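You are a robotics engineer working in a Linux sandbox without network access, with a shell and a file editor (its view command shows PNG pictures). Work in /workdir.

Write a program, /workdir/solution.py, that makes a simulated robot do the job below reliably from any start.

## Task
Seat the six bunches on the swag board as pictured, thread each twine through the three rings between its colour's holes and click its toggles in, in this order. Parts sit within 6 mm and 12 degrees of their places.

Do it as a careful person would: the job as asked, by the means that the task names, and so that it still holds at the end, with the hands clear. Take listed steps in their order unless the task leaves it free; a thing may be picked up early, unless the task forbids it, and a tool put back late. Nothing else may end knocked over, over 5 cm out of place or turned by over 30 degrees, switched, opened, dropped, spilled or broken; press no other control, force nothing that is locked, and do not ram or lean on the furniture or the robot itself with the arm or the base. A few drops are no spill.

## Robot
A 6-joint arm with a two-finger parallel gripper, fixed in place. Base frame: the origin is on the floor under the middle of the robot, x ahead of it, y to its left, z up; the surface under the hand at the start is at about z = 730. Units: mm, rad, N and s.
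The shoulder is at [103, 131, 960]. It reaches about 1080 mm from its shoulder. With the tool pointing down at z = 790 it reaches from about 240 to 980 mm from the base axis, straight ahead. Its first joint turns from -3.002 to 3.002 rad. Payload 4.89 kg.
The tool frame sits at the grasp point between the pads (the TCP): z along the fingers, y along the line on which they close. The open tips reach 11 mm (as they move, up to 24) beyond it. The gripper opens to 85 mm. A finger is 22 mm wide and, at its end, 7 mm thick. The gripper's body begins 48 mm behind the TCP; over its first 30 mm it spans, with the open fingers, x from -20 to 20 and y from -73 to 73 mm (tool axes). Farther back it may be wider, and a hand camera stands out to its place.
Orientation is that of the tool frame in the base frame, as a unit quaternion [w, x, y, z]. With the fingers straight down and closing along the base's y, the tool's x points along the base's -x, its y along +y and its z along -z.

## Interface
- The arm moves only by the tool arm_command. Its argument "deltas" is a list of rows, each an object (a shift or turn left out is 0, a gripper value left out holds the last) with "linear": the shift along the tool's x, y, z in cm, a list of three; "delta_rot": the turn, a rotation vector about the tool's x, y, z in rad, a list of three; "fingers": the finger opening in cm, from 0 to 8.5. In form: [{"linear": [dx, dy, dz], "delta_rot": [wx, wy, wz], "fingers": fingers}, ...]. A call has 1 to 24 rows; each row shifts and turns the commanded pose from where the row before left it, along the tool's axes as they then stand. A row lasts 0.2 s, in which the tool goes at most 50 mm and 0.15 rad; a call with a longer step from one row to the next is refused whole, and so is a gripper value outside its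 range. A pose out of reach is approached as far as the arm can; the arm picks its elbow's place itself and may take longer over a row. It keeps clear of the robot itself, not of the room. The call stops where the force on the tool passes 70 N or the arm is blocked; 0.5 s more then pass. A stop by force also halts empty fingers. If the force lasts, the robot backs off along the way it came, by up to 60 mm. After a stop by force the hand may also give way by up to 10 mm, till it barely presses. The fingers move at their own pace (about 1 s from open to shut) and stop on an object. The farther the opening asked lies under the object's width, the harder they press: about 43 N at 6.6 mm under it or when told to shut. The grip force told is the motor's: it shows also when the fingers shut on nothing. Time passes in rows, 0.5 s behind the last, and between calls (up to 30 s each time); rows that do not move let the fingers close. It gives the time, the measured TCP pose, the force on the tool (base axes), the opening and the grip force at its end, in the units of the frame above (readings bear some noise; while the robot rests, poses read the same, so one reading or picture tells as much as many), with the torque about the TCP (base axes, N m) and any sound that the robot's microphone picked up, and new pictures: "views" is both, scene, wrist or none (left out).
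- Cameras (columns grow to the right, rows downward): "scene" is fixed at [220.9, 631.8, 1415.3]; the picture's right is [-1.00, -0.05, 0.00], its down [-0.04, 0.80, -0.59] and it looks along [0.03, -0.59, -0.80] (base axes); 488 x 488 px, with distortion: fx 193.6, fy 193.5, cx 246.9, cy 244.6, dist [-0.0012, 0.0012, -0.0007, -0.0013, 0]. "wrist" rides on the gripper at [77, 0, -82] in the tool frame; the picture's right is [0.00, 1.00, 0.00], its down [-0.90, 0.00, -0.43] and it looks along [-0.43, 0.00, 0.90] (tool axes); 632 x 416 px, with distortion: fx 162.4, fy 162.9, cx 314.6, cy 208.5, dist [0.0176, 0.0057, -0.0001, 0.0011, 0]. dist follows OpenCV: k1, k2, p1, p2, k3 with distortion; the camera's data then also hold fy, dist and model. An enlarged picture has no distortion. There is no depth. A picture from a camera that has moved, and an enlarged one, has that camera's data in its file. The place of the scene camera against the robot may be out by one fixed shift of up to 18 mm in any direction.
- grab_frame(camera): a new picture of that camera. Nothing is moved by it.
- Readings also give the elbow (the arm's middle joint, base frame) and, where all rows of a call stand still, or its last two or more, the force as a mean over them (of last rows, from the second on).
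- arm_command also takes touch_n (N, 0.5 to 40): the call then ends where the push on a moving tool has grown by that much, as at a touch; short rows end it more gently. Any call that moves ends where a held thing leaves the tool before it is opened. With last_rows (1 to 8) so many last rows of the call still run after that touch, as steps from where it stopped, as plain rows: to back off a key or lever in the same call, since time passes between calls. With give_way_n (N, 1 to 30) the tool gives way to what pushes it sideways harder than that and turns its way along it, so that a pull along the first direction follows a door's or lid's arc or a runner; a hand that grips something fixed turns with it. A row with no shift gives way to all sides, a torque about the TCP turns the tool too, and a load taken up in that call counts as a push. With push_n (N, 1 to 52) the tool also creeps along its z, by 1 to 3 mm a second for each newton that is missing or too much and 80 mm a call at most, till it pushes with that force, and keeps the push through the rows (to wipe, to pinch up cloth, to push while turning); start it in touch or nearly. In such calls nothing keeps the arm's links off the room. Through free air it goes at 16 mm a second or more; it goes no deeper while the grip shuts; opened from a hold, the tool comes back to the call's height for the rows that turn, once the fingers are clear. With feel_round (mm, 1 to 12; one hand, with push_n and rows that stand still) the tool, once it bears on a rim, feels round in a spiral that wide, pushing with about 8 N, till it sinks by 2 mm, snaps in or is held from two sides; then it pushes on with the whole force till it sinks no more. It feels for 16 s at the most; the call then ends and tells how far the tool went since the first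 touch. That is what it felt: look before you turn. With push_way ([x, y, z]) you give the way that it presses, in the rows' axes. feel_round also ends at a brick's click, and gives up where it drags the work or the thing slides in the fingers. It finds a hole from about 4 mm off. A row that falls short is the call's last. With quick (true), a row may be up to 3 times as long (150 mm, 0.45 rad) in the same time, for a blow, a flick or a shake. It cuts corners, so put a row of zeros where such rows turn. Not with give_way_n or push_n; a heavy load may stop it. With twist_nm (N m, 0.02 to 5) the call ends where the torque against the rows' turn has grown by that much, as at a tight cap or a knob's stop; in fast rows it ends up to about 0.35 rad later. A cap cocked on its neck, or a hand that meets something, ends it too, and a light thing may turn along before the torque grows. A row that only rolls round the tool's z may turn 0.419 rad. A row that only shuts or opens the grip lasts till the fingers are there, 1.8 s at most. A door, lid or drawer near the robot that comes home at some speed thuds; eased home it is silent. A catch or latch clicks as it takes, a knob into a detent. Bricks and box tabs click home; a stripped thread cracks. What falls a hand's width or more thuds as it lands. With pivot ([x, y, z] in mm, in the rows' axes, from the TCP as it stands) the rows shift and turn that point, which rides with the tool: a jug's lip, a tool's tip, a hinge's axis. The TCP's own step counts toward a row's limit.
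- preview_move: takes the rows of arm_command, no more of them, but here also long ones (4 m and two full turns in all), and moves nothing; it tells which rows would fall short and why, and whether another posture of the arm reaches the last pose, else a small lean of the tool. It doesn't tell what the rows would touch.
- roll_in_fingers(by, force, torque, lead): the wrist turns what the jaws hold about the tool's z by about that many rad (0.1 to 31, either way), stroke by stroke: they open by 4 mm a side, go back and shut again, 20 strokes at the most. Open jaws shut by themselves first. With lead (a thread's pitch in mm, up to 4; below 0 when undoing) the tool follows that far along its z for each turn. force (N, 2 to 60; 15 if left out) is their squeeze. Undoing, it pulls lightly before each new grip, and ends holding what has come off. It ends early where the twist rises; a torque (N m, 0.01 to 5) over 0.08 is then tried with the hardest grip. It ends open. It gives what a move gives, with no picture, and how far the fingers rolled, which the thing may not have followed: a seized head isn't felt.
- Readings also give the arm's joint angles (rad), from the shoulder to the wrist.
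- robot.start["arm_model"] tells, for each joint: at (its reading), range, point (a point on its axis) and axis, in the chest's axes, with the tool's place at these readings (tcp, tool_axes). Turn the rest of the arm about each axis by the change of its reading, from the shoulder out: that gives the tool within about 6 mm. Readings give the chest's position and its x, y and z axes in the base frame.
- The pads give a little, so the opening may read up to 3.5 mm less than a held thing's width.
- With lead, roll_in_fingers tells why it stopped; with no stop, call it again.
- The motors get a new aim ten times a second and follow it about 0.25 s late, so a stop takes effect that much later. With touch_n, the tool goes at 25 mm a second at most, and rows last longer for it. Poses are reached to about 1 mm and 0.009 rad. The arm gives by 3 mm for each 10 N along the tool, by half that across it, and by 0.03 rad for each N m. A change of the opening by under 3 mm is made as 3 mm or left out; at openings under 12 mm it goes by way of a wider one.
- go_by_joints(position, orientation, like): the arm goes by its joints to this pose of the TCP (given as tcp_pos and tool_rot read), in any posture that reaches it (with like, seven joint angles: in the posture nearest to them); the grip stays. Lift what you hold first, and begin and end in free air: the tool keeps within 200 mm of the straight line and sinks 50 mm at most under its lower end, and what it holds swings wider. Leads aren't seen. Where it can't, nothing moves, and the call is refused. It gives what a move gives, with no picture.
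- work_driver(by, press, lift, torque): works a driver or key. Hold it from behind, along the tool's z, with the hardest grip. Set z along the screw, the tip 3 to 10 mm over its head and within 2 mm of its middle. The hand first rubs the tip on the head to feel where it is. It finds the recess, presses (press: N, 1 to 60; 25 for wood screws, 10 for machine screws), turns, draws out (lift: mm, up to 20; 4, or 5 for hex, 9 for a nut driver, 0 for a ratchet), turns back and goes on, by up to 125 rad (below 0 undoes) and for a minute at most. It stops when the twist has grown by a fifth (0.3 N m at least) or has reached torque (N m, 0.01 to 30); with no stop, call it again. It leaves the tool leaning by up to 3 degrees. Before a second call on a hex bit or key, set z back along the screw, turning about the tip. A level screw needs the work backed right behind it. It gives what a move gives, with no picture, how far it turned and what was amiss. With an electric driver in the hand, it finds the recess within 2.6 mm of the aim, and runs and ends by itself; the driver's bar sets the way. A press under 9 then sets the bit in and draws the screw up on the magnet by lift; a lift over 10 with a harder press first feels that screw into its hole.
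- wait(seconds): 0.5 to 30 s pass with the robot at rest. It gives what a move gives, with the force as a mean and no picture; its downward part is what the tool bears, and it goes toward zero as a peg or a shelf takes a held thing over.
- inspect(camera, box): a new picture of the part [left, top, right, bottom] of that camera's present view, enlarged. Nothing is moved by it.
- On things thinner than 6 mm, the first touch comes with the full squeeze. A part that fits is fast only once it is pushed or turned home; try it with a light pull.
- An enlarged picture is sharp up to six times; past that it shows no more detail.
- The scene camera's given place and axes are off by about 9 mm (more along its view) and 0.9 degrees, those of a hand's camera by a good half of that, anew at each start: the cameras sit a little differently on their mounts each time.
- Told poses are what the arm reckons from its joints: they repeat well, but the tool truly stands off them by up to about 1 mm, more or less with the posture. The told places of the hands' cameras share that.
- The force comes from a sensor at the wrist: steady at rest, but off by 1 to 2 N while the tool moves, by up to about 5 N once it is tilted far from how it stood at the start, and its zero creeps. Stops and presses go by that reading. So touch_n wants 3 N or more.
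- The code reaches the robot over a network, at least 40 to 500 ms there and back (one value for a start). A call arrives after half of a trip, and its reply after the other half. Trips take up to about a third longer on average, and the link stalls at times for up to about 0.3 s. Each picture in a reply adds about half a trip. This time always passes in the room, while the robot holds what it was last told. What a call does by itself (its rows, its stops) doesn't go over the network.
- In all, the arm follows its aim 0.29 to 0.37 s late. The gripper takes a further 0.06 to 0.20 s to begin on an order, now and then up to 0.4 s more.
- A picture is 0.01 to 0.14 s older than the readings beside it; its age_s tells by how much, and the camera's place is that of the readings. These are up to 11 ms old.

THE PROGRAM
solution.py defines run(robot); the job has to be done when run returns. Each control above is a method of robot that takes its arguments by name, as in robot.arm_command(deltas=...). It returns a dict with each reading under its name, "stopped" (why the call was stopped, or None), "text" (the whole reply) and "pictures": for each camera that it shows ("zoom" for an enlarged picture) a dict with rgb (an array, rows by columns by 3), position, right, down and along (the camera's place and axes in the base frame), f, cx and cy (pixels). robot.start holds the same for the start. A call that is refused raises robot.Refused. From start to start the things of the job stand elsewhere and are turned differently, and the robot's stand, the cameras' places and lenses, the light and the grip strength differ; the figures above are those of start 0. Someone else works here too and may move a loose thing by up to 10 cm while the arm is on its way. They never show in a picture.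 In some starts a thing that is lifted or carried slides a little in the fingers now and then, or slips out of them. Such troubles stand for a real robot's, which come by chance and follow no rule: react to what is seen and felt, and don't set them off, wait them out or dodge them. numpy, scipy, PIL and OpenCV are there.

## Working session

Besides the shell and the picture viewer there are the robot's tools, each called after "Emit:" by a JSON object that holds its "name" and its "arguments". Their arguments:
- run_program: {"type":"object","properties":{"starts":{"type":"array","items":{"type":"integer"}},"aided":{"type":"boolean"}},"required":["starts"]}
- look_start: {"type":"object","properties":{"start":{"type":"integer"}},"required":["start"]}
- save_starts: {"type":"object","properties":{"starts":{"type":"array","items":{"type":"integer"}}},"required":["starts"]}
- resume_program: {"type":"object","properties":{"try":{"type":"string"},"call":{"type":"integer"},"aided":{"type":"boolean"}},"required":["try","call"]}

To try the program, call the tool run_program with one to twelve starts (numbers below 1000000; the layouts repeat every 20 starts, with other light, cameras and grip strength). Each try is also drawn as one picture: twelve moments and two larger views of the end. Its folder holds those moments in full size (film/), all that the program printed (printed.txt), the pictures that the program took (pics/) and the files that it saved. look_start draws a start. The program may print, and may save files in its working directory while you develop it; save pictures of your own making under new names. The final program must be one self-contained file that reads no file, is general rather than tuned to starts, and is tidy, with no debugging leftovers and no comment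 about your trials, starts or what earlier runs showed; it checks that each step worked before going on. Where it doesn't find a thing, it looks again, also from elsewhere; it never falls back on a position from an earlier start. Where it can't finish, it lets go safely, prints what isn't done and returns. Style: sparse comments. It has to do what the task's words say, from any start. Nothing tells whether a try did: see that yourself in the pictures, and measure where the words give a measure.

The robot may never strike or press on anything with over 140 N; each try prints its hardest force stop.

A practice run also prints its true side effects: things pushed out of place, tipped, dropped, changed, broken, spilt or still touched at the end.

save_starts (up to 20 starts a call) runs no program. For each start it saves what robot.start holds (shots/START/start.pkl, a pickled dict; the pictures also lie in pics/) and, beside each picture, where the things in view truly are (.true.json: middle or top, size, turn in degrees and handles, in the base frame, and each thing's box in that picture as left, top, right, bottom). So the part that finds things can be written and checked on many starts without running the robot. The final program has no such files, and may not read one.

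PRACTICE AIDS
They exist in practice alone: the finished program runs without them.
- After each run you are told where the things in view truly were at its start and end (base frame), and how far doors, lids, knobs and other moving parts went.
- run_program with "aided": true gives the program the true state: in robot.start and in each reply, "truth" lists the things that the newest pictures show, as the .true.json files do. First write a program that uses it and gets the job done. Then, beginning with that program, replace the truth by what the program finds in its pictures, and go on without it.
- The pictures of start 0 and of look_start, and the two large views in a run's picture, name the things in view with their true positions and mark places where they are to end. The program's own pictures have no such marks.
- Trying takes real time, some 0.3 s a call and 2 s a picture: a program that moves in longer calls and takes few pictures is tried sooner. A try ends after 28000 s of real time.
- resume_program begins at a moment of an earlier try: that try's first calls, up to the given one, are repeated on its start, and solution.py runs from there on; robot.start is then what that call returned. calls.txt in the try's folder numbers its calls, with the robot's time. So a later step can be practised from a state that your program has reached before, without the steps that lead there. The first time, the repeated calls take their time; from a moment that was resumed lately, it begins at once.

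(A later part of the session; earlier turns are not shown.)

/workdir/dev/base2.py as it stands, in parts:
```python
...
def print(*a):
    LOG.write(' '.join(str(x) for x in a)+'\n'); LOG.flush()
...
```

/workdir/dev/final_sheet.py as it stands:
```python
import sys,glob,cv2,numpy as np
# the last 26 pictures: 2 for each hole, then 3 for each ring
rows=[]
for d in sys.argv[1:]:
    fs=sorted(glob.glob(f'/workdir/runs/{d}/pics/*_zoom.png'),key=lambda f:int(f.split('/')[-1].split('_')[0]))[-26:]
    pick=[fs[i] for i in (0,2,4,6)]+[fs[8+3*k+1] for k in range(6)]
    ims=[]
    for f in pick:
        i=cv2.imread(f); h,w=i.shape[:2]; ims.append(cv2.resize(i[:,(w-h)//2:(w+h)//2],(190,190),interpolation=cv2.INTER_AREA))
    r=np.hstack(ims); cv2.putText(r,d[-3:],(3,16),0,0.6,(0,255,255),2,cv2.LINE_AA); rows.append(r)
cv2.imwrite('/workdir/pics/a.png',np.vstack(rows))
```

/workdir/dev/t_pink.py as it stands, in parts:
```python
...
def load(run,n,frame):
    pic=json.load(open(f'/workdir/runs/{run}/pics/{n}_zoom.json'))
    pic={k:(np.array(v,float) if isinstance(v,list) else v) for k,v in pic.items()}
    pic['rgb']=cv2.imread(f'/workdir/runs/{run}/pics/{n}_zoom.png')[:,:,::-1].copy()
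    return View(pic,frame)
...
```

```bash
cd /workdir && sed -n 1220,1797p solution.py
```

```text
            guess = level_bunch_round(views[-1], leaves)
            if guess.score > 0.3 and (bunch := self.measure_bunch(name, guess)):
                return bunch
        others = [part for other, part in self.bunches.items() if other != name]
        return self.measure_bunch(name, leaning_bunch_round(views, leaves, others))

    def find_bunch(self, name):
        if name in self.bunches:
            bunch = self.bunch_at(name, self.bunches[name].at(LEAF_OFFSET))
            if bunch:
                return bunch
            self.survey()
        for attempt in range(3):
            for spot in self.leaf_spots(name)[:attempt + 1]:
                bunch = self.bunch_at(name, spot)
                if bunch:
                    return bunch
            self.survey(-40.0 * attempt)
        raise Failed(f"the {name} bunch was not found")

    def place_bunch(self, name, bunch, goal, by_stem=False):
        """Carry a bunch by its ring or, to roll it upright, by its stem."""
        arm = self.arm
        self.seated.discard(name)
        roll = np.clip(bunch.roll, -0.6, 0.6) * (abs(bunch.roll) > 0.15)
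        if by_stem:
            grip = Pose(bunch.at(STEM_OFFSET) - 4 * UP, bunch.yaw)
        else:
            axes = spin(roll, 0 * roll, bunch.yaw) @ np.diag([1.0, -1.0, -1.0])
            top = Part((*bunch.middle, bunch.roll, 0, bunch.yaw)).at((0, 0, RING_RADIUS))
            grip = Pose.of(top + 13.5 * axes[:, 2], axes)
        if grip.from_tool(CAMERA_IN_TOOL)[1] < -BOARD_HALF[1] - 40:
            grip = Pose.of(grip.tip, grip.axes @ rot_z(np.pi))
        grip = grip.shifted(max(1 - clearances([grip], 26, np.zeros((0, 4)))[0], 0) * UP)
        hold = self.take(bunch, grip, 26, GRIP_WIDTHS["stem" if by_stem else "ring"],
                         lambda view: edge_match([view], bunch.middle, 2.0)(bunch.place[None])[0] > 0.2)
        if hold is None:
            return False
        down = hold.pose(goal.middle, goal.yaw)
        if by_stem:
            down = Pose.of(down.tip + vec(0, -16, 6), turn(-roll * goal.axis) @ down.axes)
        lift = 46 if apart(bunch.middle, goal.middle) > 15 or abs(wrap(bunch.yaw - goal.yaw)) > 0.3 else 20
        if self.carry(arm.aim.at_height(down.tip[2] + lift), step=15) and self.carry(down.shifted(lift * UP), step=30):
            self.carry(down.shifted(18 * UP), step=15)
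        if arm.opening > 3:
            self.carry(arm.aim.at_height(down.tip[2] - 2), step=4, touch_n=5)
        self.bunches[name] = hold.part(arm.pose)
        self.release(20)
        return True

    def seat(self, name):
        misses = 0
        for attempt in range(12):
            if attempt == 4:
                self.measure_board_again()
            bunch = self.measure_bunch(name, self.bunches[name]) if name in self.bunches else None
            self.bunches[name] = bunch = bunch or self.find_bunch(name)
            if is_seated(name, bunch):
                self.seated.add(name)
                return
            by_stem = (abs(bunch.roll) > 1.1) != (misses % 3 == 2)
            misses = 0 if self.place_bunch(name, bunch, seat_of(name), by_stem) else misses + 1
        raise Failed(f"the {name} bunch would not go into its seat")

    def seat_all(self):
        self.survey()
        while len(self.seated) < len(LEAVES):
            waiting = [name for name in LEAVES if name not in self.seated]
            spots = {name: spot for name in waiting for spot in self.leaf_spots(name)[:1]}
            room = {name: min([130] + [apart(spot, seat_of(name).at(LEAF_OFFSET))
                                       for other, spot in spots.items() if other != name]) for name in waiting}
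            self.seat(max(room, key=room.get))

    # ------------------------------------------------------------ the toggles

    def evidence_for(self, hole):
        return partial(toggle_evidence, colour=HOLES[hole][0], rings=self.rings, twin=self.toggles.get(twin_of(hole)))

    def toggle_spots_in(self, views, hole, z=TOGGLE_FLAT):
        """Where a toggle may be; spots on the board come first."""
        twin = self.toggles.get(twin_of(hole))
        spots = [spot for view in views for spot in toggle_spots(view, self.evidence_for(hole), z)
                 if (not twin or apart(spot, twin.middle) > 11)
                 and all(apart(spot, bunch.at(LEAF_OFFSET)) > 45 for bunch in self.rings)]
        return sorted(spots, key=lambda spot: -floor_under(spot))

    def measure_toggle(self, hole, near, yaw):
        """The best of up to three fits of a toggle near a spot; its score tells how sure it is."""
        best = Part((*near, 0, 0, yaw))
        for _ in range(3):
            first = self.look_at(near, yaw, -48, 42)
            spot = min(self.toggle_spots_in([first], hole, near[2]), key=lambda spot: apart(spot, near), default=None)
            if spot is None:
                break
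            if apart(spot, near) < 20:
                views = [first, self.look_at(spot, yaw, 48, 42)]
                toggle = toggle_at_spot(views, self.evidence_for(hole), spot)
                best = max(best, toggle, key=lambda part: part.score)
                if best.score > SURE:
                    break
                spot, yaw = (toggle.middle if toggle.score > LIKELY else spot), yaw + 0.6
            near = spot
        return best

    def toggle_candidates(self, hole):
        near = self.toggles[hole].middle
        yield near
        # A bunch that has left its seat may hide it.
        for name in [name for name, bunch in self.bunches.items() if apart(bunch.middle, near) < 70]:
            self.seat(name)
        yield from sorted(self.toggle_spots_in([self.look_at(near, TO_RAIL, 30, 140, 220.0)], hole),
                          key=lambda spot: apart(spot, near))[:2]
        for shift in (0.0, 60.0):
            self.survey(shift)
            yield from sorted(self.toggle_spots_in(self.overview, hole), key=lambda spot: apart(spot, near))[:3]

    def find_toggle(self, hole):
        yaw, twin = self.toggles[hole].yaw, self.toggles[twin_of(hole)]
        fits = []
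        for spot in self.toggle_candidates(hole):
            fits.append(self.measure_toggle(hole, spot, yaw))
            if fits[-1].score > SURE:
                break
        toggle = max(fits, key=lambda part: part.score)
        if toggle.score < LIKELY:
            raise Failed(f"a {HOLES[hole][0]} toggle was not found")
        self.toggles[hole] = toggle
        if apart(toggle.middle, twin.middle) < 30:
            twin = self.measure_toggle(twin_of(hole), twin.middle, twin.yaw)
            if twin.score > SURE:
                self.toggles[twin_of(hole)] = twin
        return toggle

    def find_twine(self, colour):
        """Tell its two toggles apart: the one nearer to the rings will lead."""
        lead, tail, _ = TWINES[colour]
        for attempt in range(4):
            spots = self.toggle_spots_in(self.overview, lead)
            spots = [spot for i, spot in enumerate(spots) if all(apart(spot, other) > 20 for other in spots[:i])]
            if len(spots) >= 2:
                for hole, spot in zip((lead, tail), sorted(spots[:2], key=lambda spot: abs(spot[0]))):
                    self.toggles[hole] = Part((*spot, 0, 0, -TO_RAIL))
                self.find_toggle(tail)
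                return
            self.survey(30.0 * attempt)
        raise Failed(f"the {colour} twine was not found")

    def take_toggle(self, hole, toggle, grip, part="body", opening=21.0):
        def still_there(view):
            return ToggleMatch([view], self.evidence_for(hole), toggle.middle).quality(toggle.place) > 0.3
        hold = self.take(toggle, grip, opening, GRIP_WIDTHS[part], still_there)
        self.missed_grips = 0 if hold else self.missed_grips + 1
        return hold

    def let_toggle_go(self, hole, hold):
        self.toggles[hole] = hold.part(self.arm.pose)
        self.release(max(self.arm.opening + 4.5, 12))

    def best_grip(self, hole, toggle, parts, least_gap):
        """The best grip on one of those parts of a toggle that the arm can reach, as (pose, part, opening), or None."""
        balls = self.obstacles(hole)
        grips = [(*grip, part) for part in parts for grip in
                 toggle_grips(end_for_end(toggle) if part == "twine" else toggle, part != "body", balls)
                 if grip[1] > least_gap]
        for _, _, pose, opening, part in sorted(grips, key=lambda grip: -grip[0])[:12]:
            if self.can_reach(pose):
                return pose, part, opening
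        return None

    def landings(self, hole, u):
        """Where a toggle may be laid near u, each as (spot, heading), the best first; the best ones take turns."""
        side, rail = side_of(hole), vec(u, HOLE_V - 1.5, RAIL_TOP)
        between_rings = SLOTS[3] < abs(u) < SLOTS[-1]
        if between_rings:
            places = [(rail, np.pi / 2), (rail, 1.9)]
        elif abs(u) > SLOTS[-1]:
            places = [(vec(side * (SLOTS[-1] + 80), v, 0), turned)
                      for v, turned in ((60, 0.9), (40, 2.3), (60, 1.5), (20, 3.0))]
        else:
            places = [(rail, 0.6), (rail, np.pi / 2), (vec(0, 45, 0), 0.0)]
        good, poor = [], []
        for spot, turned in places:
            laid = Part((*(spot + TOGGLE_FLAT * UP), 0, 0, TO_RAIL + side * turned))
            (good if between_rings or self.steep_grip(hole, laid) else poor).append((spot, laid.yaw))
        gap = (hole, np.searchsorted(SLOTS, u))
        first = self.layings[gap] // 2 % max(len(good), 1)
        self.layings[gap] += 1
        return good[first:] + good[:first] + poor

    def way_down(self, hole, hold, spot, yaw):
        """Poses that bring a held toggle down on the level surface at a spot, with the least drop."""
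        pitches = np.radians(np.arange(-32, 33, 4))
        lifts = 0.4 + (np.c_[-np.sin(pitches), np.cos(pitches)] @ TOGGLE_SECTIONS.T).max(1)
        poses = [hold.pose(spot + lift * UP, yaw, pitch) for lift, pitch in zip(lifts, pitches)]
        extra = np.maximum(1.2 - clearances(poses, self.arm.opening + 5, self.obstacles(hole)), 0)
        best = np.argmin(lifts + extra)
        down = self.arm.in_range(poses[best].shifted(extra[best] * UP))
        height = max(down.tip[2] + 9, self.arm.aim.tip[2], 52 * (apart(down.tip, self.arm.aim.tip) > 60))
        return [self.arm.aim.at_height(height), down.at_height(height), down.shifted(9 * UP), down]

    def lay(self, hole, hold, u):
        arm = self.arm
        ways = [self.way_down(hole, hold, *landing) for landing in self.landings(hole, u)]
        *way, down = next((way for way in ways if arm.can(*way)), ways[-1])
        self.carry(*way, step=12)
        if arm.opening > 2:
            self.carry(down if apart(arm.aim.tip, down.tip) < 4 else arm.aim.at_height(down.tip[2]), step=4, touch_n=4)
        self.let_toggle_go(hole, hold)
        for name in sorted(set(LEAVES) - self.seated):
            self.seat(name)

    def tow(self, hole, toggle, length):
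        """Draw a toggle backward by its twine; False if there is no room to take that."""
        grip = self.best_grip(hole, toggle, ["twine"], -0.5)
        hold = grip and self.take_toggle(hole, toggle, *grip)
        if hold:
            back = vec(-np.sign(toggle.axis[0]) * length, 0, 0.7)
            back[1] = np.clip(CHANNEL_MIDDLE - toggle.at((REAR, 0, 0))[1], -0.2 * length, 0.2 * length)
            self.carry(self.arm.aim.shifted(back), step=3, touch_n=6)
            self.let_toggle_go(hole, hold)
        return grip is not None

    def roll_over(self, hole, toggle, point):
        """Roll a toggle away from the nearer rail by one facet, with the slanted fingertips on its upper edge."""
        arm, balls = self.arm, self.obstacles(hole)
        out = np.sign(point[1] - CHANNEL_MIDDLE)
        wall, top = (RAILS[0][2], RAILS[0][4]) if out > 0 else (RAILS[1][3], RAILS[1][4])
        edge = point + vec(0, out * TOGGLE_RIDGE / 2 / max(abs(toggle.axis[0]), 0.5), TOGGLE_FLAT)
        for tilt in np.radians((-28, 55, 45)):
            slope = -tilt % (np.pi / 2)
            across = vec(0, out * np.cos(slope), -np.sin(slope))
            corner = edge + across * min(6.0, (vec(edge[0], wall, top) - edge) @ across - 0.9)
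            pose = Pose(corner, TO_RAIL, out * tilt)
            poses = [pose.shifted(vec(aside, 0, 0) + FINGER_HALF_WIDTH * np.sign(out * tilt) * pose.axes[:, 0])
                     for aside in (0, -4, 4, -8, 8)]
            pose = next((pose for pose, gap in zip(poses, clearances(poses, 0, balls)) if gap > 0.4), None)
            if pose and self.can_reach(pose):
                self.go(pose.shifted(9 * UP), fingers=0)
                arm.move(pose.shifted(-3 * UP), step=2, touch_n=3)
                arm.move(arm.aim.shifted(vec(0, -12.5 * out, -0.8)), step=1.5, touch_n=15)
                arm.move(arm.aim.at_height(56), step=8)
                return True
        return False

    def line_up(self, hole, toggle):
        """Close the fingers on a toggle's upper facets, to bring it to the middle between the rails."""
        arm = self.arm
        pose = min((Pose((toggle.at((2.5, 0, 0))[0], CHANNEL_MIDDLE, 10.7), yaw) for yaw in (0, np.pi)),
                   key=lambda pose: abs(arm.twist(pose)))
        if clearances([pose], 26, self.obstacles(hole))[0] < 0.3:
            return False
        self.go(pose.at_height(22), fingers=26)
        arm.move(pose, step=3, touch_n=4)
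        arm.set_fingers(9.5)
        self.release(18)
        return True

    def make_room(self, hole, toggle):
        """Shift a toggle that the fingers cannot take where it lies; False if there is no way to."""
        if RAILS[1][3] < toggle.middle[1] < RAILS[0][2]:
            for ring in self.bunches.values():
                ahead = (ring.middle[0] - toggle.middle[0]) * np.sign(toggle.axis[0])
                wanted = 8 if ahead < 5 else 44
                if -12 < ahead < wanted - 2 and self.tow(hole, toggle, wanted - ahead):
                    return True
            ends = toggle.at([(x, 0, 0) for x in (-7, 12)])
            off = np.abs(ends[:, 1] - CHANNEL_MIDDLE) * (abs(toggle.axis[1]) < 0.57)
            point = 0.2 * ends[off.argmin()] + 0.8 * ends[off.argmax()] if abs(toggle.axis[1]) > 0.15 else ends.mean(0)
            if off.max() > 6.5 and self.roll_over(hole, toggle, point):
                return True
            if off.max() > 1.5 and self.line_up(hole, toggle):
                return True
        return self.tow(hole, toggle, 20)

    def nudge(self, hole, toggle):
        """Push or drag a toggle a little toward open space; after tries in vain, in ever more varied ways."""
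        arm, spread = self.arm, min(0.7 + 0.3 * self.vain_tries, 3)
        strokes = toggle_strokes(toggle, self.obstacles(hole), 5 * spread)
        for _, start, end in sorted(strokes, key=lambda stroke: self.random.normal(-stroke[0], spread))[:10]:
            flip = np.pi * (abs(arm.twist(start)) > np.pi / 2)
            start, end = (Pose((*pose.tip[:2], end.tip[2]), pose.angles[0] + flip) for pose in (start, end))
< truncated lines 282-293 >
...         if apart(self.bunches[name].middle, toggle.middle) < 42:
                self.seat(name)
                return self.place_bunch(name, self.bunches[name], Part(seat_of(name).place - vec(0, 72, 0, 0, 0, 0)))
        return False

    def take_somehow(self, hole, toggle, choices):
        """Take a toggle by the first choice of parts that there is room for, or else make room; its hold or None."""
        self.vain_tries = self.vain_tries + 1 if apart(toggle.middle, self.last_tried) < 4 else 0
        self.last_tried = toggle.middle
        if self.vain_tries % 8 == 7 and self.lift_bunch_aside(toggle):
            return None
        for gap in ((CLEAR, BRUSHING), (CLEAR, BRUSHING), (BRUSHING,), ())[self.vain_tries % 4]:
            for parts in choices:
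                if grip := self.best_grip(hole, toggle, parts, gap):
                    return self.take_toggle(hole, toggle, *grip)
            if gap == CLEAR and self.make_room(hole, toggle):
                return None
        self.nudge(hole, toggle)
        return None

    def fetch(self, hole, toggle, u):
        """Take a toggle in whatever way there is room for, and lay it where it can be taken properly."""
        hold = self.take_somehow(hole, toggle, [("body", "pin")])
        if hold and self.carry(self.arm.aim.shifted(8 * UP).at_least(44), step=10):
            self.lay(hole, hold, u)
        elif hold:
            self.let_toggle_go(hole, hold)

    def rear_grip(self, hole, toggle):
        """An upright grip that leaves the front of a toggle free to enter a ring; or None."""
        grip = Pose(toggle.at((0.5 - FINGER_HALF_WIDTH, 0, -BODY_DEPTH)), toggle.yaw)
        roomy = lying_flat(toggle) and clearances([grip], 21, self.obstacles(hole))[0] > 0.5
        return grip if roomy and self.can_reach(grip) else None

    def feed(self, hole, toggle, grip, ring):
        """Bring a toggle into a ring, pin first, and leave it resting on its rear."""
        arm, side = self.arm, side_of(hole)
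        hold = self.take_toggle(hole, toggle, grip)
        if hold is None:
            return
        # The pin is turned a little away from the rail, to leave room for taking it.
        ahead = heading((-side, -0.09))
        middle = vec(ring.middle[0] + side * REST_SHORT, ring.middle[1] - 0.3, RAIL_TOP + BODY_DEPTH + 1.2)
        before = hold.pose(middle + vec(31 * side, 0, 0), ahead)
        at_hand = apart(toggle.middle, vec(ring.middle[0] + side * 46, HOLE_V, 0)) < 18
        height = 27 if at_hand and abs(wrap(toggle.yaw - ahead)) < 0.5 else 49
        way = []
        if abs(ring.middle[0]) > SLOTS[-2] + 20 and toggle.middle[1] < 0:
            lane, height = side * (SLOTS[-1] + 75), 27 if abs(toggle.middle[0]) > SLOTS[-1] + 55 else 49
            way = [hold.pose(vec(lane, 0, height + 3), ahead + wrap(toggle.yaw - ahead) / 2),
                   hold.pose(vec(lane - 10 * side, middle[1] - 4, height + 3), ahead)]
        end = hold.pose(middle, ahead)
        entered = False
        if (self.carry(arm.aim.at_height(height), step=10)
                and self.carry(*way, before.at_height(height), before, step=18)):
            self.carry(end, step=4, touch_n=4)
            entered = abs(arm.pose.tip[0] - end.tip[0]) < 3.0
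        if not entered and arm.opening > 11:
            if apart(arm.aim.tip, end.tip) < 33:
                self.carry(before, before.at_height(30), step=8)
            self.lay(hole, hold, ring.middle[0] + side * 46)
        else:
            self.let_toggle_go(hole, hold)

    def draw(self, hole, toggle, ring):
        """Take a toggle that rests in a ring, draw it out on the side where it was taken and lay it on the rail."""
        arm = self.arm
        hold = self.take_somehow(hole, toggle, [("pin",), ("body",)])
        if hold is None:
            return
        out = np.sign(arm.aim.tip[0] - ring.middle[0])
        along = crossing(toggle, ring)
        length = along - REAR if out * toggle.axis[0] > 0 else PIN_END - along
        slope = unit(vec(out, 0, max(toggle.axis[2] * np.sign(out * toggle.axis[0]), 0)))
        start, clear = arm.aim, (length + 3) * slope + 3 * UP
        if (self.carry(start.shifted(4 * slope + 2 * UP), start.shifted(clear), step=5, touch_n=8)
                and self.carry(start.shifted(clear + vec(12 * out, 0, 0)).at_height(max(arm.aim.tip[2], 30)), step=6)):
            self.lay(hole, hold, ring.middle[0] + out * 44)
        else:
            self.let_toggle_go(hole, hold)

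    def twine_runs_through(self, name, colour):
        """Whether three views agree on a point within a bunch's ring that has the twine's colour."""
        ring = self.bunches[name]
        grid = level_grid((-13, -13), (13, 13), 0.5, 0).reshape(-1, 3)
        opening = ring.at(grid[np.linalg.norm(grid, axis=1) < RING_RADIUS - RING_TUBE][:, [0, 2, 1]])
        for aside in (85, -85):
            views = [self.look_at(ring.middle, TO_RAIL + turned, sign * aside, 28)
                     for turned, sign in ((-0.6, 1), (0.6, 1), (0, -1))]
            agreed = sum(view.sample(toggle_evidence(view, colour, [ring]), view.project(opening)) for view in views)
            if (agreed > 1.8).sum() > 3:
                return True
        return False

    def rings_passed(self, colour, toggle, passed):
        """How many of its rings a twine now runs through, given how many it did before the last move."""
        lead, _, names = TWINES[colour]
        rings = [self.bunches[name] for name in names]
        inside = [crossing(toggle, ring) is not None for ring in rings]
        beyond = [side_of(lead) * (toggle.middle[0] - ring.middle[0]) < 0 for ring in rings]
        last = passed - 1
        if passed and (inside[last] or not beyond[last] and not self.twine_runs_through(names[last], colour)):
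            return last
        return passed + (beyond[passed] and not inside[passed] and self.twine_runs_through(names[passed], colour))

    def thread(self, colour):
        lead, _, names = TWINES[colour]
        self.find_twine(colour)
        passed = 0
        for _ in range(80):
            toggle = self.find_toggle(lead)
            passed = self.rings_passed(colour, toggle, passed)
            if passed == len(names):
                self.threaded.add(colour)
                return
            ring = self.bunches[names[passed]]
            if crossing(toggle, ring) is not None:
                self.draw(lead, toggle, ring)
            elif self.missed_grips > 1 or (grip := self.rear_grip(lead, toggle)) is None:
                self.fetch(lead, toggle, ring.middle[0] + side_of(lead) * 46)
            else:
                self.seat(names[passed])
                self.feed(lead, toggle, grip, self.bunches[names[passed]])
        raise Failed(f"the {colour} twine would not go through the ring of the {names[passed]} bunch")

    # ------------------------------------------------------------ the holes

    def lift_in_hole(self, hole):
        """How far a toggle that stands in its hole is from home, or None if none stands there."""
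        home = standing_in(hole)
        starts = [home.place + vec(0, 0, lift, roll, 0, 0) for lift in (0, 2, 4, 7) for roll in (0, 0.35, 0.7)]
        for turned, aside in ((0, 115), (0.45, 90), (-0.45, 90)):
            views = [self.look_at(home.middle, TO_RAIL + turned, sign * aside, 34, 140.0) for sign in (-1, 1)]
            match = ToggleMatch(views, self.evidence_for(hole), home.middle)
            place, _ = search(match, vec(*starts), vec(0.8, 0.8, 1.5, 0.15, 0, 0), 8, 80)
            if match.quality(place) > 0.6 and apart(place[:3], home.middle) < 4:
                return place[2] - home.middle[2]
            # Glare may spoil one of the views, but not both.
            if match.area(match.sums, place[None]).max() < 100:
                break
        return None

    def steep_grip(self, hole, toggle):
        """A grip from behind, so that a quarter turn of the wrist stands the toggle on its pin; or None."""
        if not lying_flat(toggle):
            return None
        grip = self.arm.in_range(Pose((0, 0, 0), toggle.yaw, STEEP))
        grip = self.arm.in_range(grip.at(toggle.at((-3, 0, -5)) + FINGER_HALF_WIDTH * grip.axes[:, 0]))
        return grip if clearances([grip], 21, self.obstacles(hole))[0] > 0.8 and self.can_reach(grip) else None

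    def way_to_hole(self, hole, hold):
        """Poses that bring a held toggle upright over its hole, with the hand leaning where there is room; or None."""
        arm, side = self.arm, side_of(hole)
        over = standing_in(hole, PIN_END - FACE + 4).middle
        outer = abs(over[0]) > SLOTS[-1]
        toggle = hold.part(arm.pose)
        near = vec(side * (SLOTS[-1] + 78), 100, 64) if outer else vec(*over[:2], 64)
        # Rising toward the hole keeps the twine slack.
        way = [hold.pose(0.8 * vec(*toggle.middle[:2], 64) + 0.2 * near, toggle.yaw, -hold.lean)]
        for turned in np.radians((0, 25, -25, 50, -50, 75, -75, 100, -100, 130, -130, 160, -160)):
            yaw = TO_RAIL + side * (-turned if outer else np.radians(115) + turned)
            ends = [hold.pose(near, yaw, -hold.lean), *(hold.pose(over + z * UP, yaw, -np.pi / 2) for z in (18, 0))]
            down = ends[-1].shifted(-14 * UP)
            if (abs(arm.twist(down)) < TWIST_LIMIT and clearances([down], 22, self.obstacles(hole))[0] > 2
                    and arm.can(*way, *ends, down, down.shifted(-45 * down.axes[:, 2]))):
                return way + ends
        return None

    def insert(self, hole, hold):
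        """Put a held toggle's pin into its hole and push; False if the pin is still out and the toggle in hand."""
        arm = self.arm
        way = self.way_to_hole(hole, hold)
        if way is None or not self.carry(*way, step=22):
            return arm.opening < 11
        bottom = arm.aim.shifted(-30 * UP)

        def depth():
            return RAIL_TOP - hold.part(arm.pose).at((PIN_END, 0, 0))[2]

        self.carry(bottom, step=1.5, touch_n=8)
        if depth() < 2 and arm.opening > 11:
            arm.feel_round(-UP)
        if depth() < 2 and arm.opening > 11:
            self.carry(way[-2], way[-3], step=12)
            return False
        self.carry(arm.aim.shifted(-22 * UP), step=1.5, touch_n=22)
        return True

    def press_home(self, hole, by_taper):
        """Push a toggle that stands in its hole home, by its body or its taper, with the twine between the fingers."""
        arm, top = self.arm, self.toggles[hole].at((REAR, 0, 0))
        views = [self.look_at(top, TO_RAIL, aside, 34, 130.0) for aside in (-100, 100)]
        yaws = np.radians(np.arange(0, 360, 15))
        spokes = top + vec(*[[radius * level(yaw) + rise * UP for radius in (7, 10, 13) for rise in (-2, 2, 6, 10)]
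                             for yaw in yaws])
        twine = np.min([view.sample(toggle_evidence(view, HOLES[hole][0]), view.project(spokes)) for view in views], 0)
        yaw = yaws[twine.sum(1).argmax()]
        depth, opening = (4.8, 10.5) if by_taper else (18.0, 0.0)
        grip = min((Pose(top - depth * UP, yaw + flip) for flip in (0, np.pi)), key=lambda pose: abs(arm.twist(pose)))
        self.go(grip.at(top + 20 * UP), fingers=21)
        arm.move(grip, step=3, touch_n=5)
        arm.set_fingers(opening)
        arm.move(grip.shifted(-18 * UP), step=1.5, touch_n=26)
        self.release(21)

    def bring_to_hole(self, hole):
        arm = self.arm
        landing = side_of(hole) * (SLOTS[-1] + 46 if abs(HOLES[hole][1]) > SLOTS[-1] else SLOTS[3] - 44)
        toggle = self.find_toggle(hole)
        if self.missed_grips > 1 or (grip := self.steep_grip(hole, toggle)) is None:
            self.fetch(hole, toggle, landing)
        elif hold := self.take_toggle(hole, toggle, grip):
            if not self.carry(arm.aim.shifted(22 * UP), step=10) or self.insert(hole, hold):
                self.toggles[hole] = hold.part(arm.pose)
                self.release(22)
            else:
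                self.lay(hole, hold, landing)

    def plug(self, hole):
        """Go on till a toggle has been heard to click, or pressed, and is seen to be home."""
        heard, presses = hole in self.clicked, 0
        self.clicked.discard(hole)
        for attempt in range(45):
            if attempt == 8:
                self.measure_board_again()
            snaps = self.arm.snaps
            lift = self.lift_in_hole(hole) if apart(self.toggles[hole].middle, hole_place(hole)) < 8 else None
            if lift is None:
                self.bring_to_hole(hole)
                presses = 0
            else:
                self.toggles[hole] = standing_in(hole, lift)
                # Twine across a toggle makes it seem higher, so one that does not yield to pressing gets more leeway.
                if (heard or presses) and lift < min(0.8 + 0.5 * presses, 2.2):
                    self.clicked.add(hole)
                    return
                self.press_home(hole, by_taper=presses % 2 == 1)
                presses += 1
            heard = self.arm.snaps > snaps
        raise Failed(f"a {HOLES[hole][0]} toggle would not click in")

    # ------------------------------------------------------------ the whole job

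    def work(self):
        locate_board(self.arm)
        self.seat_all()
        self.survey()
        for colour in TWINES:
            self.thread(colour)
        for name in LEAVES:
            self.seat(name)
        for lead, tail, _ in TWINES.values():
            self.plug(tail)
            self.plug(lead)
        for name in LEAVES:
            self.seat(name)
        for hole in range(len(HOLES)):
            self.plug(hole)
        for colour, (_, _, names) in TWINES.items():
            if not all(self.twine_runs_through(name, colour) for name in names):
                self.threaded.discard(colour)

    def withdraw(self):
        """Set down whatever is still held and lift the hand clear."""
        arm = self.arm
        if arm.reply["grasp_force"] > 5:
            arm.move(arm.aim.at_height(0), step=4, touch_n=4)
            self.release(22)
        self.go(Pose(arm.aim.at_least(180).tip, arm.aim.angles[0]))

    def left_to_do(self):
        return ([f"seat the {name} bunch" for name in LEAVES if name not in self.seated]
                + [f"thread the {colour} twine" for colour in TWINES if colour not in self.threaded]
                + [f"click in the {'outer' if abs(u) > SLOTS[-1] else 'inner'} {colour} toggle"
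                   for hole, (colour, u) in enumerate(HOLES) if hole not in self.clicked])


def run(robot):
    job = Job(robot)
    for step in (job.work, job.withdraw):
        try:
            step()
        except (Failed, robot.Refused) as trouble:
            print(f"Stopped: {trouble}")
    left = job.left_to_do()
    print("Not done: " + "; ".join(left) if left else "Done: six bunches seated, two twines threaded, four toggles in.")
```

```bash
cd /workdir && cat > dev/extra2.py <<'EOF'
import sys,glob,json,numpy as np,PIL.Image as I
def raw(d):
    out=[]
    for f in sorted(glob.glob(d+'/pics/*_zoom.json'),key=lambda f:int(f.split('/')[-1].split('_')[0])):
        j=json.load(open(f)); w,h=I.open(f[:-4]+'png').size
        r=np.array(j['along'])+np.array(j['right'])*(w/2-j['cx'])/j['f']+np.array(j['down'])*(h/2-j['cy'])/j['f']
        p=np.array(j['position']); p=p+r*(756-p[2])/r[2]
        out.append((int(f.split('/')[-1].split('_')[0]),p[:2]))
    return out
def seq(d):
    q=raw(d)
    a=(q[-26][1]+q[-25][1])/2; b=(q[-20][1]+q[-19][1])/2
    u=(b-a)/np.linalg.norm(b-a); R=np.array([u,[-u[1],u[0]]]).T
    return [(n,(p-(a+b)/2)@R+(0,158)) for n,p in q]
base=seq('/workdir/runs/077_start155')
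for d in sys.argv[1:]:
    q=seq(d); n,m=len(base),len(q)
    D=np.zeros((n+1,m+1)); D[0]=np.arange(m+1); D[:,0]=np.arange(n+1)
    c=lambda i,j: 0.02*np.linalg.norm(base[i][1]-q[j][1]) if np.linalg.norm(base[i][1]-q[j][1])<35 else 1.9
    for i in range(n):
        for j in range(m): D[i+1,j+1]=min(D[i,j]+c(i,j),D[i,j+1]+1,D[i+1,j]+1)
    i,j,ex=n,m,[]
    while i and j:
        if abs(D[i,j]-D[i-1,j-1]-c(i-1,j-1))<1e-9: i-=1;j-=1
        elif abs(D[i,j]-D[i,j-1]-1)<1e-9: j-=1; ex.append(j)
        else: i-=1
    ex=ex[::-1]; print(d[-3:],m-n,' '.join(f'{q[j][0]}({q[j][1][0]:.0f},{q[j][1][1]:.0f})' for j in ex if j>48),'| early',[q[j][0] for j in ex if j<=48])
EOF
python3 dev/extra2.py runs/077_start15*
```

```text
150 0  | early []
151 0  | early []
152 12 467(70,165) 568(331,158) 570(360,159) 572(316,157) 574(374,157) 583(330,158) 585(359,158) 599(331,158) 601(359,159) 603(63,157) 605(62,162) 608(68,159) | early []
153 4 571(335,158) 573(354,159) 587(335,158) 589(355,158) | early []
154 0  | early []
155 0  | early []
156 4 529(-379,157) 531(-309,158) 540(-365,157) 542(-325,158) | early []
157 0  | early []
158 7 254(-183,113) 269(-185,107) 602(18,156) 604(38,160) 617(18,156) 619(39,160) | early [104]
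159 6  | early [137, 146, 149, 151, 155, 158]
```

Emit:
{"name": "run_program", "arguments": {"starts": [160,161,162,163,164,165,166,167,168,169]}}

```text
start 160: the program ran to its end; ended at 1036 s after 651 calls; force stops 0; side effects: none; picture: runs/078_start160/film.png
truly, at the start (base frame, mm): ringed willow bunch middle [539.0, -366.0, 759.0], turned 45.0 degrees; ringed bud bunch middle [688.0, -218.0, 759.0], turned 45.0 degrees; ringed berry bunch middle [391.0, -515.0, 759.0], turned 45.0 degrees; ringed fern bunch middle [762.0, -143.0, 759.0], turned 45.0 degrees; ringed heather bunch middle [465.0, -440.0, 759.0], turned 45.0 degrees; ringed eucalyptus bunch middle [614.0, -292.0, 759.0], turned 45.0 degrees; red twine middle [251.0, -520.0, 743.0]; red toggle middle [333.0, -633.0, 747.0], turned 45.0 degrees; red toggle middle [364.0, -602.0, 747.0], turned 45.0 degrees; blue twine middle [767.0, -3.0, 743.0]; blue toggle middle [881.0, -86.0, 747.0], turned 45.0 degrees; blue toggle middle [850.0, -117.0, 747.0], turned 45.0 degrees; swag board middle [509.0, -262.0, 743.0], turned 45.0 degrees
truly, at the end (base frame, mm): ringed willow bunch middle [261.0, -403.0, 759.0], turned 45.0 degrees; ringed bud bunch middle [326.0, -339.0, 759.0], turned 45.0 degrees; ringed berry bunch middle [388.0, -276.0, 759.0], turned 45.0 degrees; ringed fern bunch middle [523.0, -142.0, 759.0], turned 45.0 degrees; ringed heather bunch middle [586.0, -77.0, 759.0], turned 45.0 degrees; ringed eucalyptus bunch middle [651.0, -14.0, 759.0], turned 46.0 degrees; red twine middle [261.0, -329.0, 756.0]; red toggle middle [153.0, -393.0, 766.0], turned 165.0 degrees; red toggle middle [377.0, -169.0, 767.0], turned 170.0 degrees; blue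 twine middle [575.0, -18.0, 755.0]; blue toggle middle [641.0, 95.0, 766.0], turned -149.0 degrees; blue toggle middle [417.0, -130.0, 767.0], turned -165.0 degrees; swag board middle [509.0, -262.0, 743.0], turned 45.0 degrees
Done: six bunches seated, two twines threaded, four toggles in.

start 161: the program ran to its end; ended at 1041 s after 636 calls; force stops 0; side effects: none; picture: runs/078_start161/film.png
truly, at the start (base frame, mm): ringed willow bunch middle [610.0, -507.0, 759.0], turned 45.0 degrees; ringed bud bunch middle [759.0, -359.0, 759.0], turned 45.0 degrees; ringed berry bunch middle [462.0, -656.0, 759.0], turned 45.0 degrees; ringed fern bunch middle [833.0, -284.0, 759.0], turned 45.0 degrees; ringed heather bunch middle [536.0, -582.0, 759.0], turned 45.0 degrees; ringed eucalyptus bunch middle [684.0, -433.0, 759.0], turned 45.0 degrees; red twine middle [322.0, -661.0, 743.0]; red toggle middle [404.0, -774.0, 747.0], turned 45.0 degrees; red toggle middle [435.0, -743.0, 747.0], turned 45.0 degrees; blue twine middle [838.0, -145.0, 743.0]; blue toggle middle [951.0, -227.0, 747.0], turned 45.0 degrees; blue toggle middle [920.0, -258.0, 747.0], turned 45.0 degrees; swag board middle [580.0, -403.0, 743.0], turned 45.0 degrees
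truly, at the end (base frame, mm): ringed willow bunch middle [332.0, -544.0, 759.0], turned 44.0 degrees; ringed bud bunch middle [395.0, -479.0, 759.0], turned 44.0 degrees; ringed berry bunch middle [459.0, -416.0, 759.0], turned 44.0 degrees; ringed fern bunch middle [593.0, -283.0, 759.0], turned 45.0 degrees; ringed heather bunch middle [657.0, -218.0, 759.0], turned 46.0 degrees; ringed eucalyptus bunch middle [722.0, -156.0, 759.0], turned 45.0 degrees; red twine middle [329.0, -470.0, 755.0]; red toggle middle [224.0, -535.0, 767.0], turned -136.0 degrees; red toggle middle [448.0, -310.0, 767.0], turned 169.0 degrees; blue twine middle [646.0, -159.0, 755.0]; blue toggle middle [711.0, -46.0, 767.0], turned -133.0 degrees; blue toggle middle [487.0, -271.0, 767.0], turned -105.0 degrees; swag board middle [580.0, -403.0, 743.0], turned 45.0 degrees
Done: six bunches seated, two twines threaded, four toggles in.

start 162: the program ran to its end; ended at 1024 s after 655 calls; force stops 0; side effects: none; picture: runs/078_start162/film.png
truly, at the start (base frame, mm): ringed willow bunch middle [433.0, -472.0, 759.0], turned 45.0 degrees; ringed bud bunch middle [582.0, -324.0, 759.0], turned 45.0 degrees; ringed berry bunch middle [285.0, -621.0, 759.0], turned 45.0 degrees; ringed fern bunch middle [656.0, -249.0, 759.0], turned 45.0 degrees; ringed heather bunch middle [359.0, -546.0, 759.0], turned 45.0 degrees; ringed eucalyptus bunch middle [508.0, -398.0, 759.0], turned 45.0 degrees; red twine middle [145.0, -626.0, 743.0]; red toggle middle [227.0, -739.0, 747.0], turned 45.0 degrees; red toggle middle [258.0, -708.0, 747.0], turned 45.0 degrees; blue twine middle [661.0, -110.0, 743.0]; blue toggle middle [775.0, -192.0, 747.0],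 turned 45.0 degrees; blue toggle middle [743.0, -223.0, 747.0], turned 45.0 degrees; swag board middle [403.0, -368.0, 743.0], turned 45.0 degrees
truly, at the end (base frame, mm): ringed willow bunch middle [155.0, -508.0, 759.0], turned 45.0 degrees; ringed bud bunch middle [220.0, -446.0, 759.0], turned 44.0 degrees; ringed berry bunch middle [283.0, -382.0, 759.0], turned 45.0 degrees; ringed fern bunch middle [417.0, -247.0, 759.0], turned 45.0 degrees; ringed heather bunch middle [480.0, -184.0, 759.0], turned 45.0 degrees; ringed eucalyptus bunch middle [544.0, -121.0, 759.0], turned 45.0 degrees; red twine middle [150.0, -435.0, 755.0]; red toggle middle [47.0, -500.0, 767.0], turned 179.0 degrees; red toggle middle [271.0, -275.0, 767.0], turned -131.0 degrees; blue twine middle [469.0, -123.0, 755.0]; blue toggle middle [535.0, -12.0, 767.0], turned -150.0 degrees; blue toggle middle [311.0, -236.0, 767.0], turned -106.0 degrees; swag board middle [403.0, -368.0, 743.0], turned 45.0 degrees
Done: six bunches seated, two twines threaded, four toggles in.

start 163: the program ran to its end; ended at 864 s after 614 calls; force stops 0; side effects: none; picture: runs/078_start163/film.png
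truly, at the start (base frame, mm): ringed willow bunch middle [590.0, -78.0, 759.0], turned 90.0 degrees; ringed bud bunch middle [590.0, 132.0, 759.0], turned 90.0 degrees; ringed berry bunch middle [590.0, -288.0, 759.0], turned 90.0 degrees; ringed fern bunch middle [590.0, 238.0, 759.0], turned 90.0 degrees; ringed heather bunch middle [590.0, -182.0, 759.0], turned 90.0 degrees; ringed eucalyptus bunch middle [590.0, 28.0, 759.0], turned 90.0 degrees; red twine middle [495.0, -390.0, 743.0]; red toggle middle [633.0, -412.0, 747.0], turned 90.0 degrees; red toggle middle [633.0, -368.0, 747.0], turned 90.0 degrees; blue twine middle [495.0, 340.0, 743.0]; blue toggle middle [633.0, 362.0, 747.0], turned 90.0 degrees; blue toggle middle [633.0, 318.0, 747.0], turned 90.0 degrees; swag board middle [495.0, -25.0, 743.0], turned 90.0 degrees; swag leaflet middle [903.0, 13.0, 863.0], turned -79.0 degrees
truly, at the end (base frame, mm): ringed willow bunch middle [419.0, -300.0, 759.0], turned 90.0 degrees; ringed bud bunch middle [420.0, -210.0, 759.0], turned 90.0 degrees; ringed berry bunch middle [419.0, -120.0, 759.0], turned 89.0 degrees; ringed fern bunch middle [420.0, 70.0, 759.0], turned 90.0 degrees; ringed heather bunch middle [420.0, 161.0, 759.0], turned 90.0 degrees; ringed eucalyptus bunch middle [420.0, 250.0, 759.0], turned 90.0 degrees; red twine middle [369.0, -243.0, 755.0]; red toggle middle [336.0, -53.0, 767.0], turned -146.0 degrees; blue twine middle [369.0, 198.0, 756.0]; blue toggle middle [336.0, 320.0, 767.0], turned -89.0 degrees; blue toggle middle [336.0, 3.0, 767.0], turned 0.0 degrees; swag board middle [495.0, -25.0, 743.0], turned 90.0 degrees
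Done: six bunches seated, two twines threaded, four toggles in.

start 164: the program ran to its end; ended at 1040 s after 651 calls; force stops 0; side effects: none; picture: runs/078_start164/film.png
truly, at the start (base frame, mm): ringed willow bunch middle [610.0, -437.0, 759.0], turned 45.0 degrees; ringed bud bunch middle [759.0, -288.0, 759.0], turned 45.0 degrees; ringed berry bunch middle [462.0, -585.0, 759.0], turned 45.0 degrees; ringed fern bunch middle [833.0, -214.0, 759.0], turned 45.0 degrees; ringed heather bunch middle [536.0, -511.0, 759.0], turned 45.0 degrees; ringed eucalyptus bunch middle [684.0, -362.0, 759.0], turned 45.0 degrees; red twine middle [322.0, -590.0, 743.0]; red toggle middle [404.0, -704.0, 747.0], turned 45.0 degrees; red toggle middle [435.0, -673.0, 747.0], turned 45.0 degrees; blue twine middle [838.0, -74.0, 743.0]; blue toggle middle [951.0, -156.0, 747.0], turned 45.0 degrees; blue toggle middle [920.0, -187.0, 747.0], turned 45.0 degrees; swag board middle [580.0, -332.0, 743.0], turned 45.0 degrees
truly, at the end (base frame, mm): ringed willow bunch middle [332.0, -473.0, 759.0], turned 45.0 degrees; ringed bud bunch middle [396.0, -409.0, 759.0], turned 45.0 degrees; ringed berry bunch middle [459.0, -345.0, 759.0], turned 45.0 degrees; ringed fern bunch middle [594.0, -211.0, 759.0], turned 45.0 degrees; ringed heather bunch middle [658.0, -147.0, 759.0], turned 45.0 degrees; ringed eucalyptus bunch middle [721.0, -84.0, 759.0], turned 45.0 degrees; red twine middle [335.0, -398.0, 756.0]; red toggle middle [224.0, -464.0, 767.0], turned -161.0 degrees; red toggle middle [448.0, -240.0, 767.0], turned 171.0 degrees; blue twine middle [648.0, -86.0, 756.0]; blue toggle middle [712.0, 24.0, 767.0], turned -134.0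 degrees; blue toggle middle [487.0, -200.0, 767.0], turned -106.0 degrees; swag board middle [580.0, -332.0, 743.0], turned 45.0 degrees
Done: six bunches seated, two twines threaded, four toggles in.

start 165: the program ran to its end; ended at 1179 s after 635 calls; force stops 0; side effects: none; picture: runs/078_start165/film.png
truly, at the start (base frame, mm): ringed willow bunch middle [504.0, -472.0, 759.0], turned 45.0 degrees; ringed bud bunch middle [652.0, -324.0, 759.0], turned 45.0 degrees; ringed berry bunch middle [355.0, -621.0, 759.0], turned 45.0 degrees; ringed fern bunch middle [727.0, -249.0, 759.0], turned 45.0 degrees; ringed heather bunch middle [430.0, -546.0, 759.0], turned 45.0 degrees; ringed eucalyptus bunch middle [578.0, -398.0, 759.0], turned 45.0 degrees; red twine middle [216.0, -626.0, 743.0]; red toggle middle [298.0, -739.0, 747.0], turned 45.0 degrees; red toggle middle [329.0, -708.0, 747.0], turned 45.0 degrees; blue twine middle [732.0, -110.0, 743.0]; blue toggle middle [845.0, -192.0, 747.0], turned 45.0 degrees; blue toggle middle [814.0, -223.0, 747.0], turned 45.0 degrees; swag board middle [474.0, -368.0, 743.0], turned 45.0 degrees
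truly, at the end (base frame, mm): ringed willow bunch middle [225.0, -507.0, 759.0], turned 45.0 degrees; ringed bud bunch middle [288.0, -443.0, 759.0], turned 45.0 degrees; ringed berry bunch middle [353.0, -380.0, 759.0], turned 45.0 degrees; ringed fern bunch middle [488.0, -247.0, 759.0], turned 45.0 degrees; ringed heather bunch middle [551.0, -183.0, 759.0], turned 45.0 degrees; ringed eucalyptus bunch middle [615.0, -120.0, 759.0], turned 45.0 degrees; red twine middle [222.0, -434.0, 754.0]; red toggle middle [342.0, -275.0, 767.0], turned -129.0 degrees; blue twine middle [541.0, -123.0, 756.0]; blue toggle middle [605.0, -11.0, 767.0], turned -135.0 degrees; blue toggle middle [381.0, -235.0, 767.0], turned -104.0 degrees; swag board middle [474.0, -368.0, 743.0], turned 45.0 degrees
Done: six bunches seated, two twines threaded, four toggles in.

start 166: the program ran to its end; ended at 991 s after 617 calls; force stops 0; side effects: none; picture: runs/078_start166/film.png
truly, at the start (base frame, mm): ringed willow bunch middle [539.0, -437.0, 759.0], turned 45.0 degrees; ringed bud bunch middle [688.0, -288.0, 759.0], turned 45.0 degrees; ringed berry bunch middle [391.0, -585.0, 759.0], turned 45.0 degrees; ringed fern bunch middle [762.0, -214.0, 759.0], turned 45.0 degrees; ringed heather bunch middle [465.0, -511.0, 759.0], turned 45.0 degrees; ringed eucalyptus bunch middle [614.0, -362.0, 759.0], turned 45.0 degrees; red twine middle [251.0, -590.0, 743.0]; red toggle middle [334.0, -704.0, 747.0], turned 45.0 degrees; red toggle middle [365.0, -673.0, 747.0], turned 45.0 degrees; blue twine middle [767.0, -74.0, 743.0]; blue toggle middle [881.0, -156.0, 747.0], turned 45.0 degrees; blue toggle middle [850.0, -187.0, 747.0], turned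 45.0 degrees; swag board middle [509.0, -332.0, 743.0], turned 45.0 degrees
truly, at the end (base frame, mm): ringed willow bunch middle [261.0, -474.0, 759.0], turned 45.0 degrees; ringed bud bunch middle [325.0, -410.0, 759.0], turned 45.0 degrees; ringed berry bunch middle [388.0, -346.0, 759.0], turned 45.0 degrees; ringed fern bunch middle [523.0, -213.0, 759.0], turned 45.0 degrees; ringed heather bunch middle [586.0, -148.0, 759.0], turned 45.0 degrees; ringed eucalyptus bunch middle [648.0, -82.0, 759.0], turned 45.0 degrees; red twine middle [262.0, -400.0, 756.0]; red toggle middle [153.0, -464.0, 767.0], turned 175.0 degrees; red toggle middle [377.0, -240.0, 767.0], turned 171.0 degrees; blue twine middle [577.0, -82.0, 755.0]; blue toggle middle [641.0, 24.0, 767.0], turned -135.0 degrees; blue toggle middle [417.0, -200.0, 767.0], turned -166.0 degrees; swag board middle [509.0, -332.0, 743.0], turned 45.0 degrees
Done: six bunches seated, two twines threaded, four toggles in.

start 167: the program ran to its end; ended at 1272 s after 641 calls; force stops 0; side effects: none; picture: runs/078_start167/film.png
truly, at the start (base frame, mm): ringed willow bunch middle [504.0, -472.0, 759.0], turned 45.0 degrees; ringed bud bunch middle [652.0, -324.0, 759.0], turned 45.0 degrees; ringed berry bunch middle [355.0, -621.0, 759.0], turned 45.0 degrees; ringed fern bunch middle [727.0, -249.0, 759.0], turned 45.0 degrees; ringed heather bunch middle [430.0, -546.0, 759.0], turned 45.0 degrees; ringed eucalyptus bunch middle [578.0, -398.0, 759.0], turned 45.0 degrees; red twine middle [216.0, -626.0, 743.0]; red toggle middle [298.0, -739.0, 747.0], turned 45.0 degrees; red toggle middle [329.0, -708.0, 747.0], turned 45.0 degrees; blue twine middle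 [732.0, -110.0, 743.0]; blue toggle middle [845.0, -192.0, 747.0], turned 45.0 degrees; blue toggle middle [814.0, -223.0, 747.0], turned 45.0 degrees; swag board middle [474.0, -368.0, 743.0], turned 45.0 degrees
truly, at the end (base frame, mm): ringed willow bunch middle [227.0, -510.0, 759.0], turned 45.0 degrees; ringed bud bunch middle [290.0, -445.0, 759.0], turned 45.0 degrees; ringed berry bunch middle [354.0, -381.0, 759.0], turned 45.0 degrees; ringed fern bunch middle [488.0, -247.0, 759.0], turned 45.0 degrees; ringed heather bunch middle [552.0, -185.0, 759.0], turned 45.0 degrees; ringed eucalyptus bunch middle [615.0, -120.0, 759.0], turned 45.0 degrees; red twine middle [227.0, -435.0, 756.0]; red toggle middle [117.0, -499.0, 767.0], turned 144.0 degrees; red toggle middle [342.0, -275.0, 767.0], turned 171.0 degrees; blue twine middle [539.0, -124.0, 756.0]; blue toggle middle [606.0, -12.0, 767.0], turned -135.0 degrees; blue toggle middle [381.0, -236.0, 767.0], turned -135.0 degrees; swag board middle [474.0, -368.0, 743.0], turned 45.0 degrees
Done: six bunches seated, two twines threaded, four toggles in.

start 168: the program ran to its end; ended at 1098 s after 614 calls; force stops 0; side effects: none; picture: runs/078_start168/film.png
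truly, at the start (base frame, mm): ringed willow bunch middle [575.0, -543.0, 759.0], turned 45.0 degrees; ringed bud bunch middle [723.0, -394.0, 759.0], turned 45.0 degrees; ringed berry bunch middle [426.0, -691.0, 759.0], turned 45.0 degrees; ringed fern bunch middle [816.0, -317.0, 759.0], turned 51.0 degrees; ringed heather bunch middle [501.0, -617.0, 759.0], turned 45.0 degrees; ringed eucalyptus bunch middle [649.0, -468.0, 759.0], turned 45.0 degrees; red twine middle [287.0, -696.0, 743.0]; red toggle middle [369.0, -810.0, 747.0], turned 45.0 degrees; red toggle middle [400.0, -779.0, 747.0], turned 45.0 degrees; blue twine middle [803.0, -180.0, 743.0]; blue toggle middle [916.0, -262.0, 747.0], turned 45.0 degrees; blue toggle middle [885.0, -293.0, 747.0], turned 45.0 degrees; swag board middle [545.0, -438.0, 743.0], turned 45.0 degrees
truly, at the end (base frame, mm): ringed willow bunch middle [296.0, -579.0, 759.0], turned 45.0 degrees; ringed bud bunch middle [360.0, -516.0, 759.0], turned 45.0 degrees; ringed berry bunch middle [423.0, -452.0, 759.0], turned 45.0 degrees; ringed fern bunch middle [558.0, -319.0, 759.0], turned 45.0 degrees; ringed heather bunch middle [621.0, -254.0, 759.0], turned 45.0 degrees; ringed eucalyptus bunch middle [684.0, -189.0, 759.0], turned 45.0 degrees; red twine middle [293.0, -506.0, 755.0]; red toggle middle [188.0, -570.0, 767.0], turned -161.0 degrees; red toggle middle [412.0, -346.0, 767.0], turned 169.0 degrees; blue twine middle [612.0, -188.0, 754.0]; blue toggle middle [676.0, -82.0, 767.0], turned -134.0 degrees; blue toggle middle [452.0, -306.0, 767.0], turned -110.0 degrees; swag board middle [545.0, -438.0, 743.0], turned 45.0 degrees
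Done: six bunches seated, two twines threaded, four toggles in.

start 169: the program ran to its end; ended at 1252 s after 765 calls; force stops 0; side effects: none; picture: runs/078_start169/film.png
truly, at the start (base frame, mm): ringed willow bunch middle [610.0, -507.0, 759.0], turned 45.0 degrees; ringed bud bunch middle [759.0, -359.0, 759.0], turned 45.0 degrees; ringed berry bunch middle [462.0, -656.0, 759.0], turned 45.0 degrees; ringed fern bunch middle [833.0, -284.0, 759.0], turned 45.0 degrees; ringed heather bunch middle [536.0, -582.0, 759.0], turned 45.0 degrees; ringed eucalyptus bunch middle [684.0, -433.0, 759.0], turned 45.0 degrees; red twine middle [322.0, -661.0, 743.0]; red toggle middle [404.0, -774.0, 747.0], turned 45.0 degrees; blue twine middle [838.0, -145.0, 743.0]; blue toggle middle [951.0, -227.0, 747.0], turned 45.0 degrees; blue toggle middle [920.0, -258.0, 747.0], turned 45.0 degrees
truly, at the end (base frame, mm): ringed willow bunch middle [331.0, -544.0, 759.0], turned 45.0 degrees; ringed bud bunch middle [396.0, -482.0, 759.0], turned 45.0 degrees; ringed berry bunch middle [459.0, -417.0, 759.0], turned 45.0 degrees; ringed fern bunch middle [592.0, -281.0, 759.0], turned 45.0 degrees; ringed heather bunch middle [656.0, -218.0, 759.0], turned 45.0 degrees; ringed eucalyptus bunch middle [718.0, -153.0, 759.0], turned 45.0 degrees; red twine middle [329.0, -472.0, 755.0]; red toggle middle [448.0, -310.0, 767.0], turned 172.0 degrees; blue twine middle [640.0, -162.0, 756.0]; blue toggle middle [711.0, -47.0, 767.0], turned -133.0 degrees; blue toggle middle [487.0, -271.0, 767.0], turned 98.0 degrees; swag board middle [580.0, -403.0, 743.0], turned 45.0 degrees
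Done: six bunches seated, two twines threaded, four toggles in.
```

```bash
cd /workdir && python3 dev/final_sheet.py 078_start160 078_start161 078_start162 078_start163 078_start164 && cp pics/a.png pics/a1.png && python3 dev/final_sheet.py 078_start165 078_start166 078_start167 078_start168 078_start169 && cp pics/a.png pics/a2.png; python3 dev/extra2.py runs/078_start16*
```

```text
160 8 527(-350,157) 529(-340,159) 542(-350,157) 544(-341,158) 588(340,157) 590(350,159) 604(340,158) 606(350,158) | early []
161 6 369(285,119) 372(273,122) 529(-352,158) 531(-338,158) 545(-352,158) 547(-338,158) | early []
162 7 508(-371,-108) 574(334,159) 576(356,157) 589(334,158) 591(357,157) 593(64,153) 595(65,155) 599(68,154) | early []
163 0  | early []
164 12 191(183,48) 193(210,48) 195(195,8) 197(136,4) 200(127,5) 202(136,23) | early [55, 60, 70, 73, 75, 83]
165 3 575(64,167) 577(65,164) 580(65,165) | early []
166 0  | early []
167 6 416(190,110) 419(181,112) 605(18,158) 607(39,157) 620(17,159) 622(39,157) | early []
168 0  | early []
169 34 477(67,124) 479(65,131) 483(64,121) 627(43,154) 629(51,156) 632(51,152) 646(42,154) 648(44,157) 651(51,157) 665(14,157) 667(41,159) 669(15,152) 671(35,164) 673(19,159) 675(41,150) 679(13,150) 689(19,152) 691(11,177) 694(-7,183) 697(1,202) 711(42,154) 713(44,160) 729(15,157) 731(41,159) 757(-358,157) 759(-333,159) 773(-358,157) 775(-332,159) | early [98, 100, 102, 105, 107, 109]
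```

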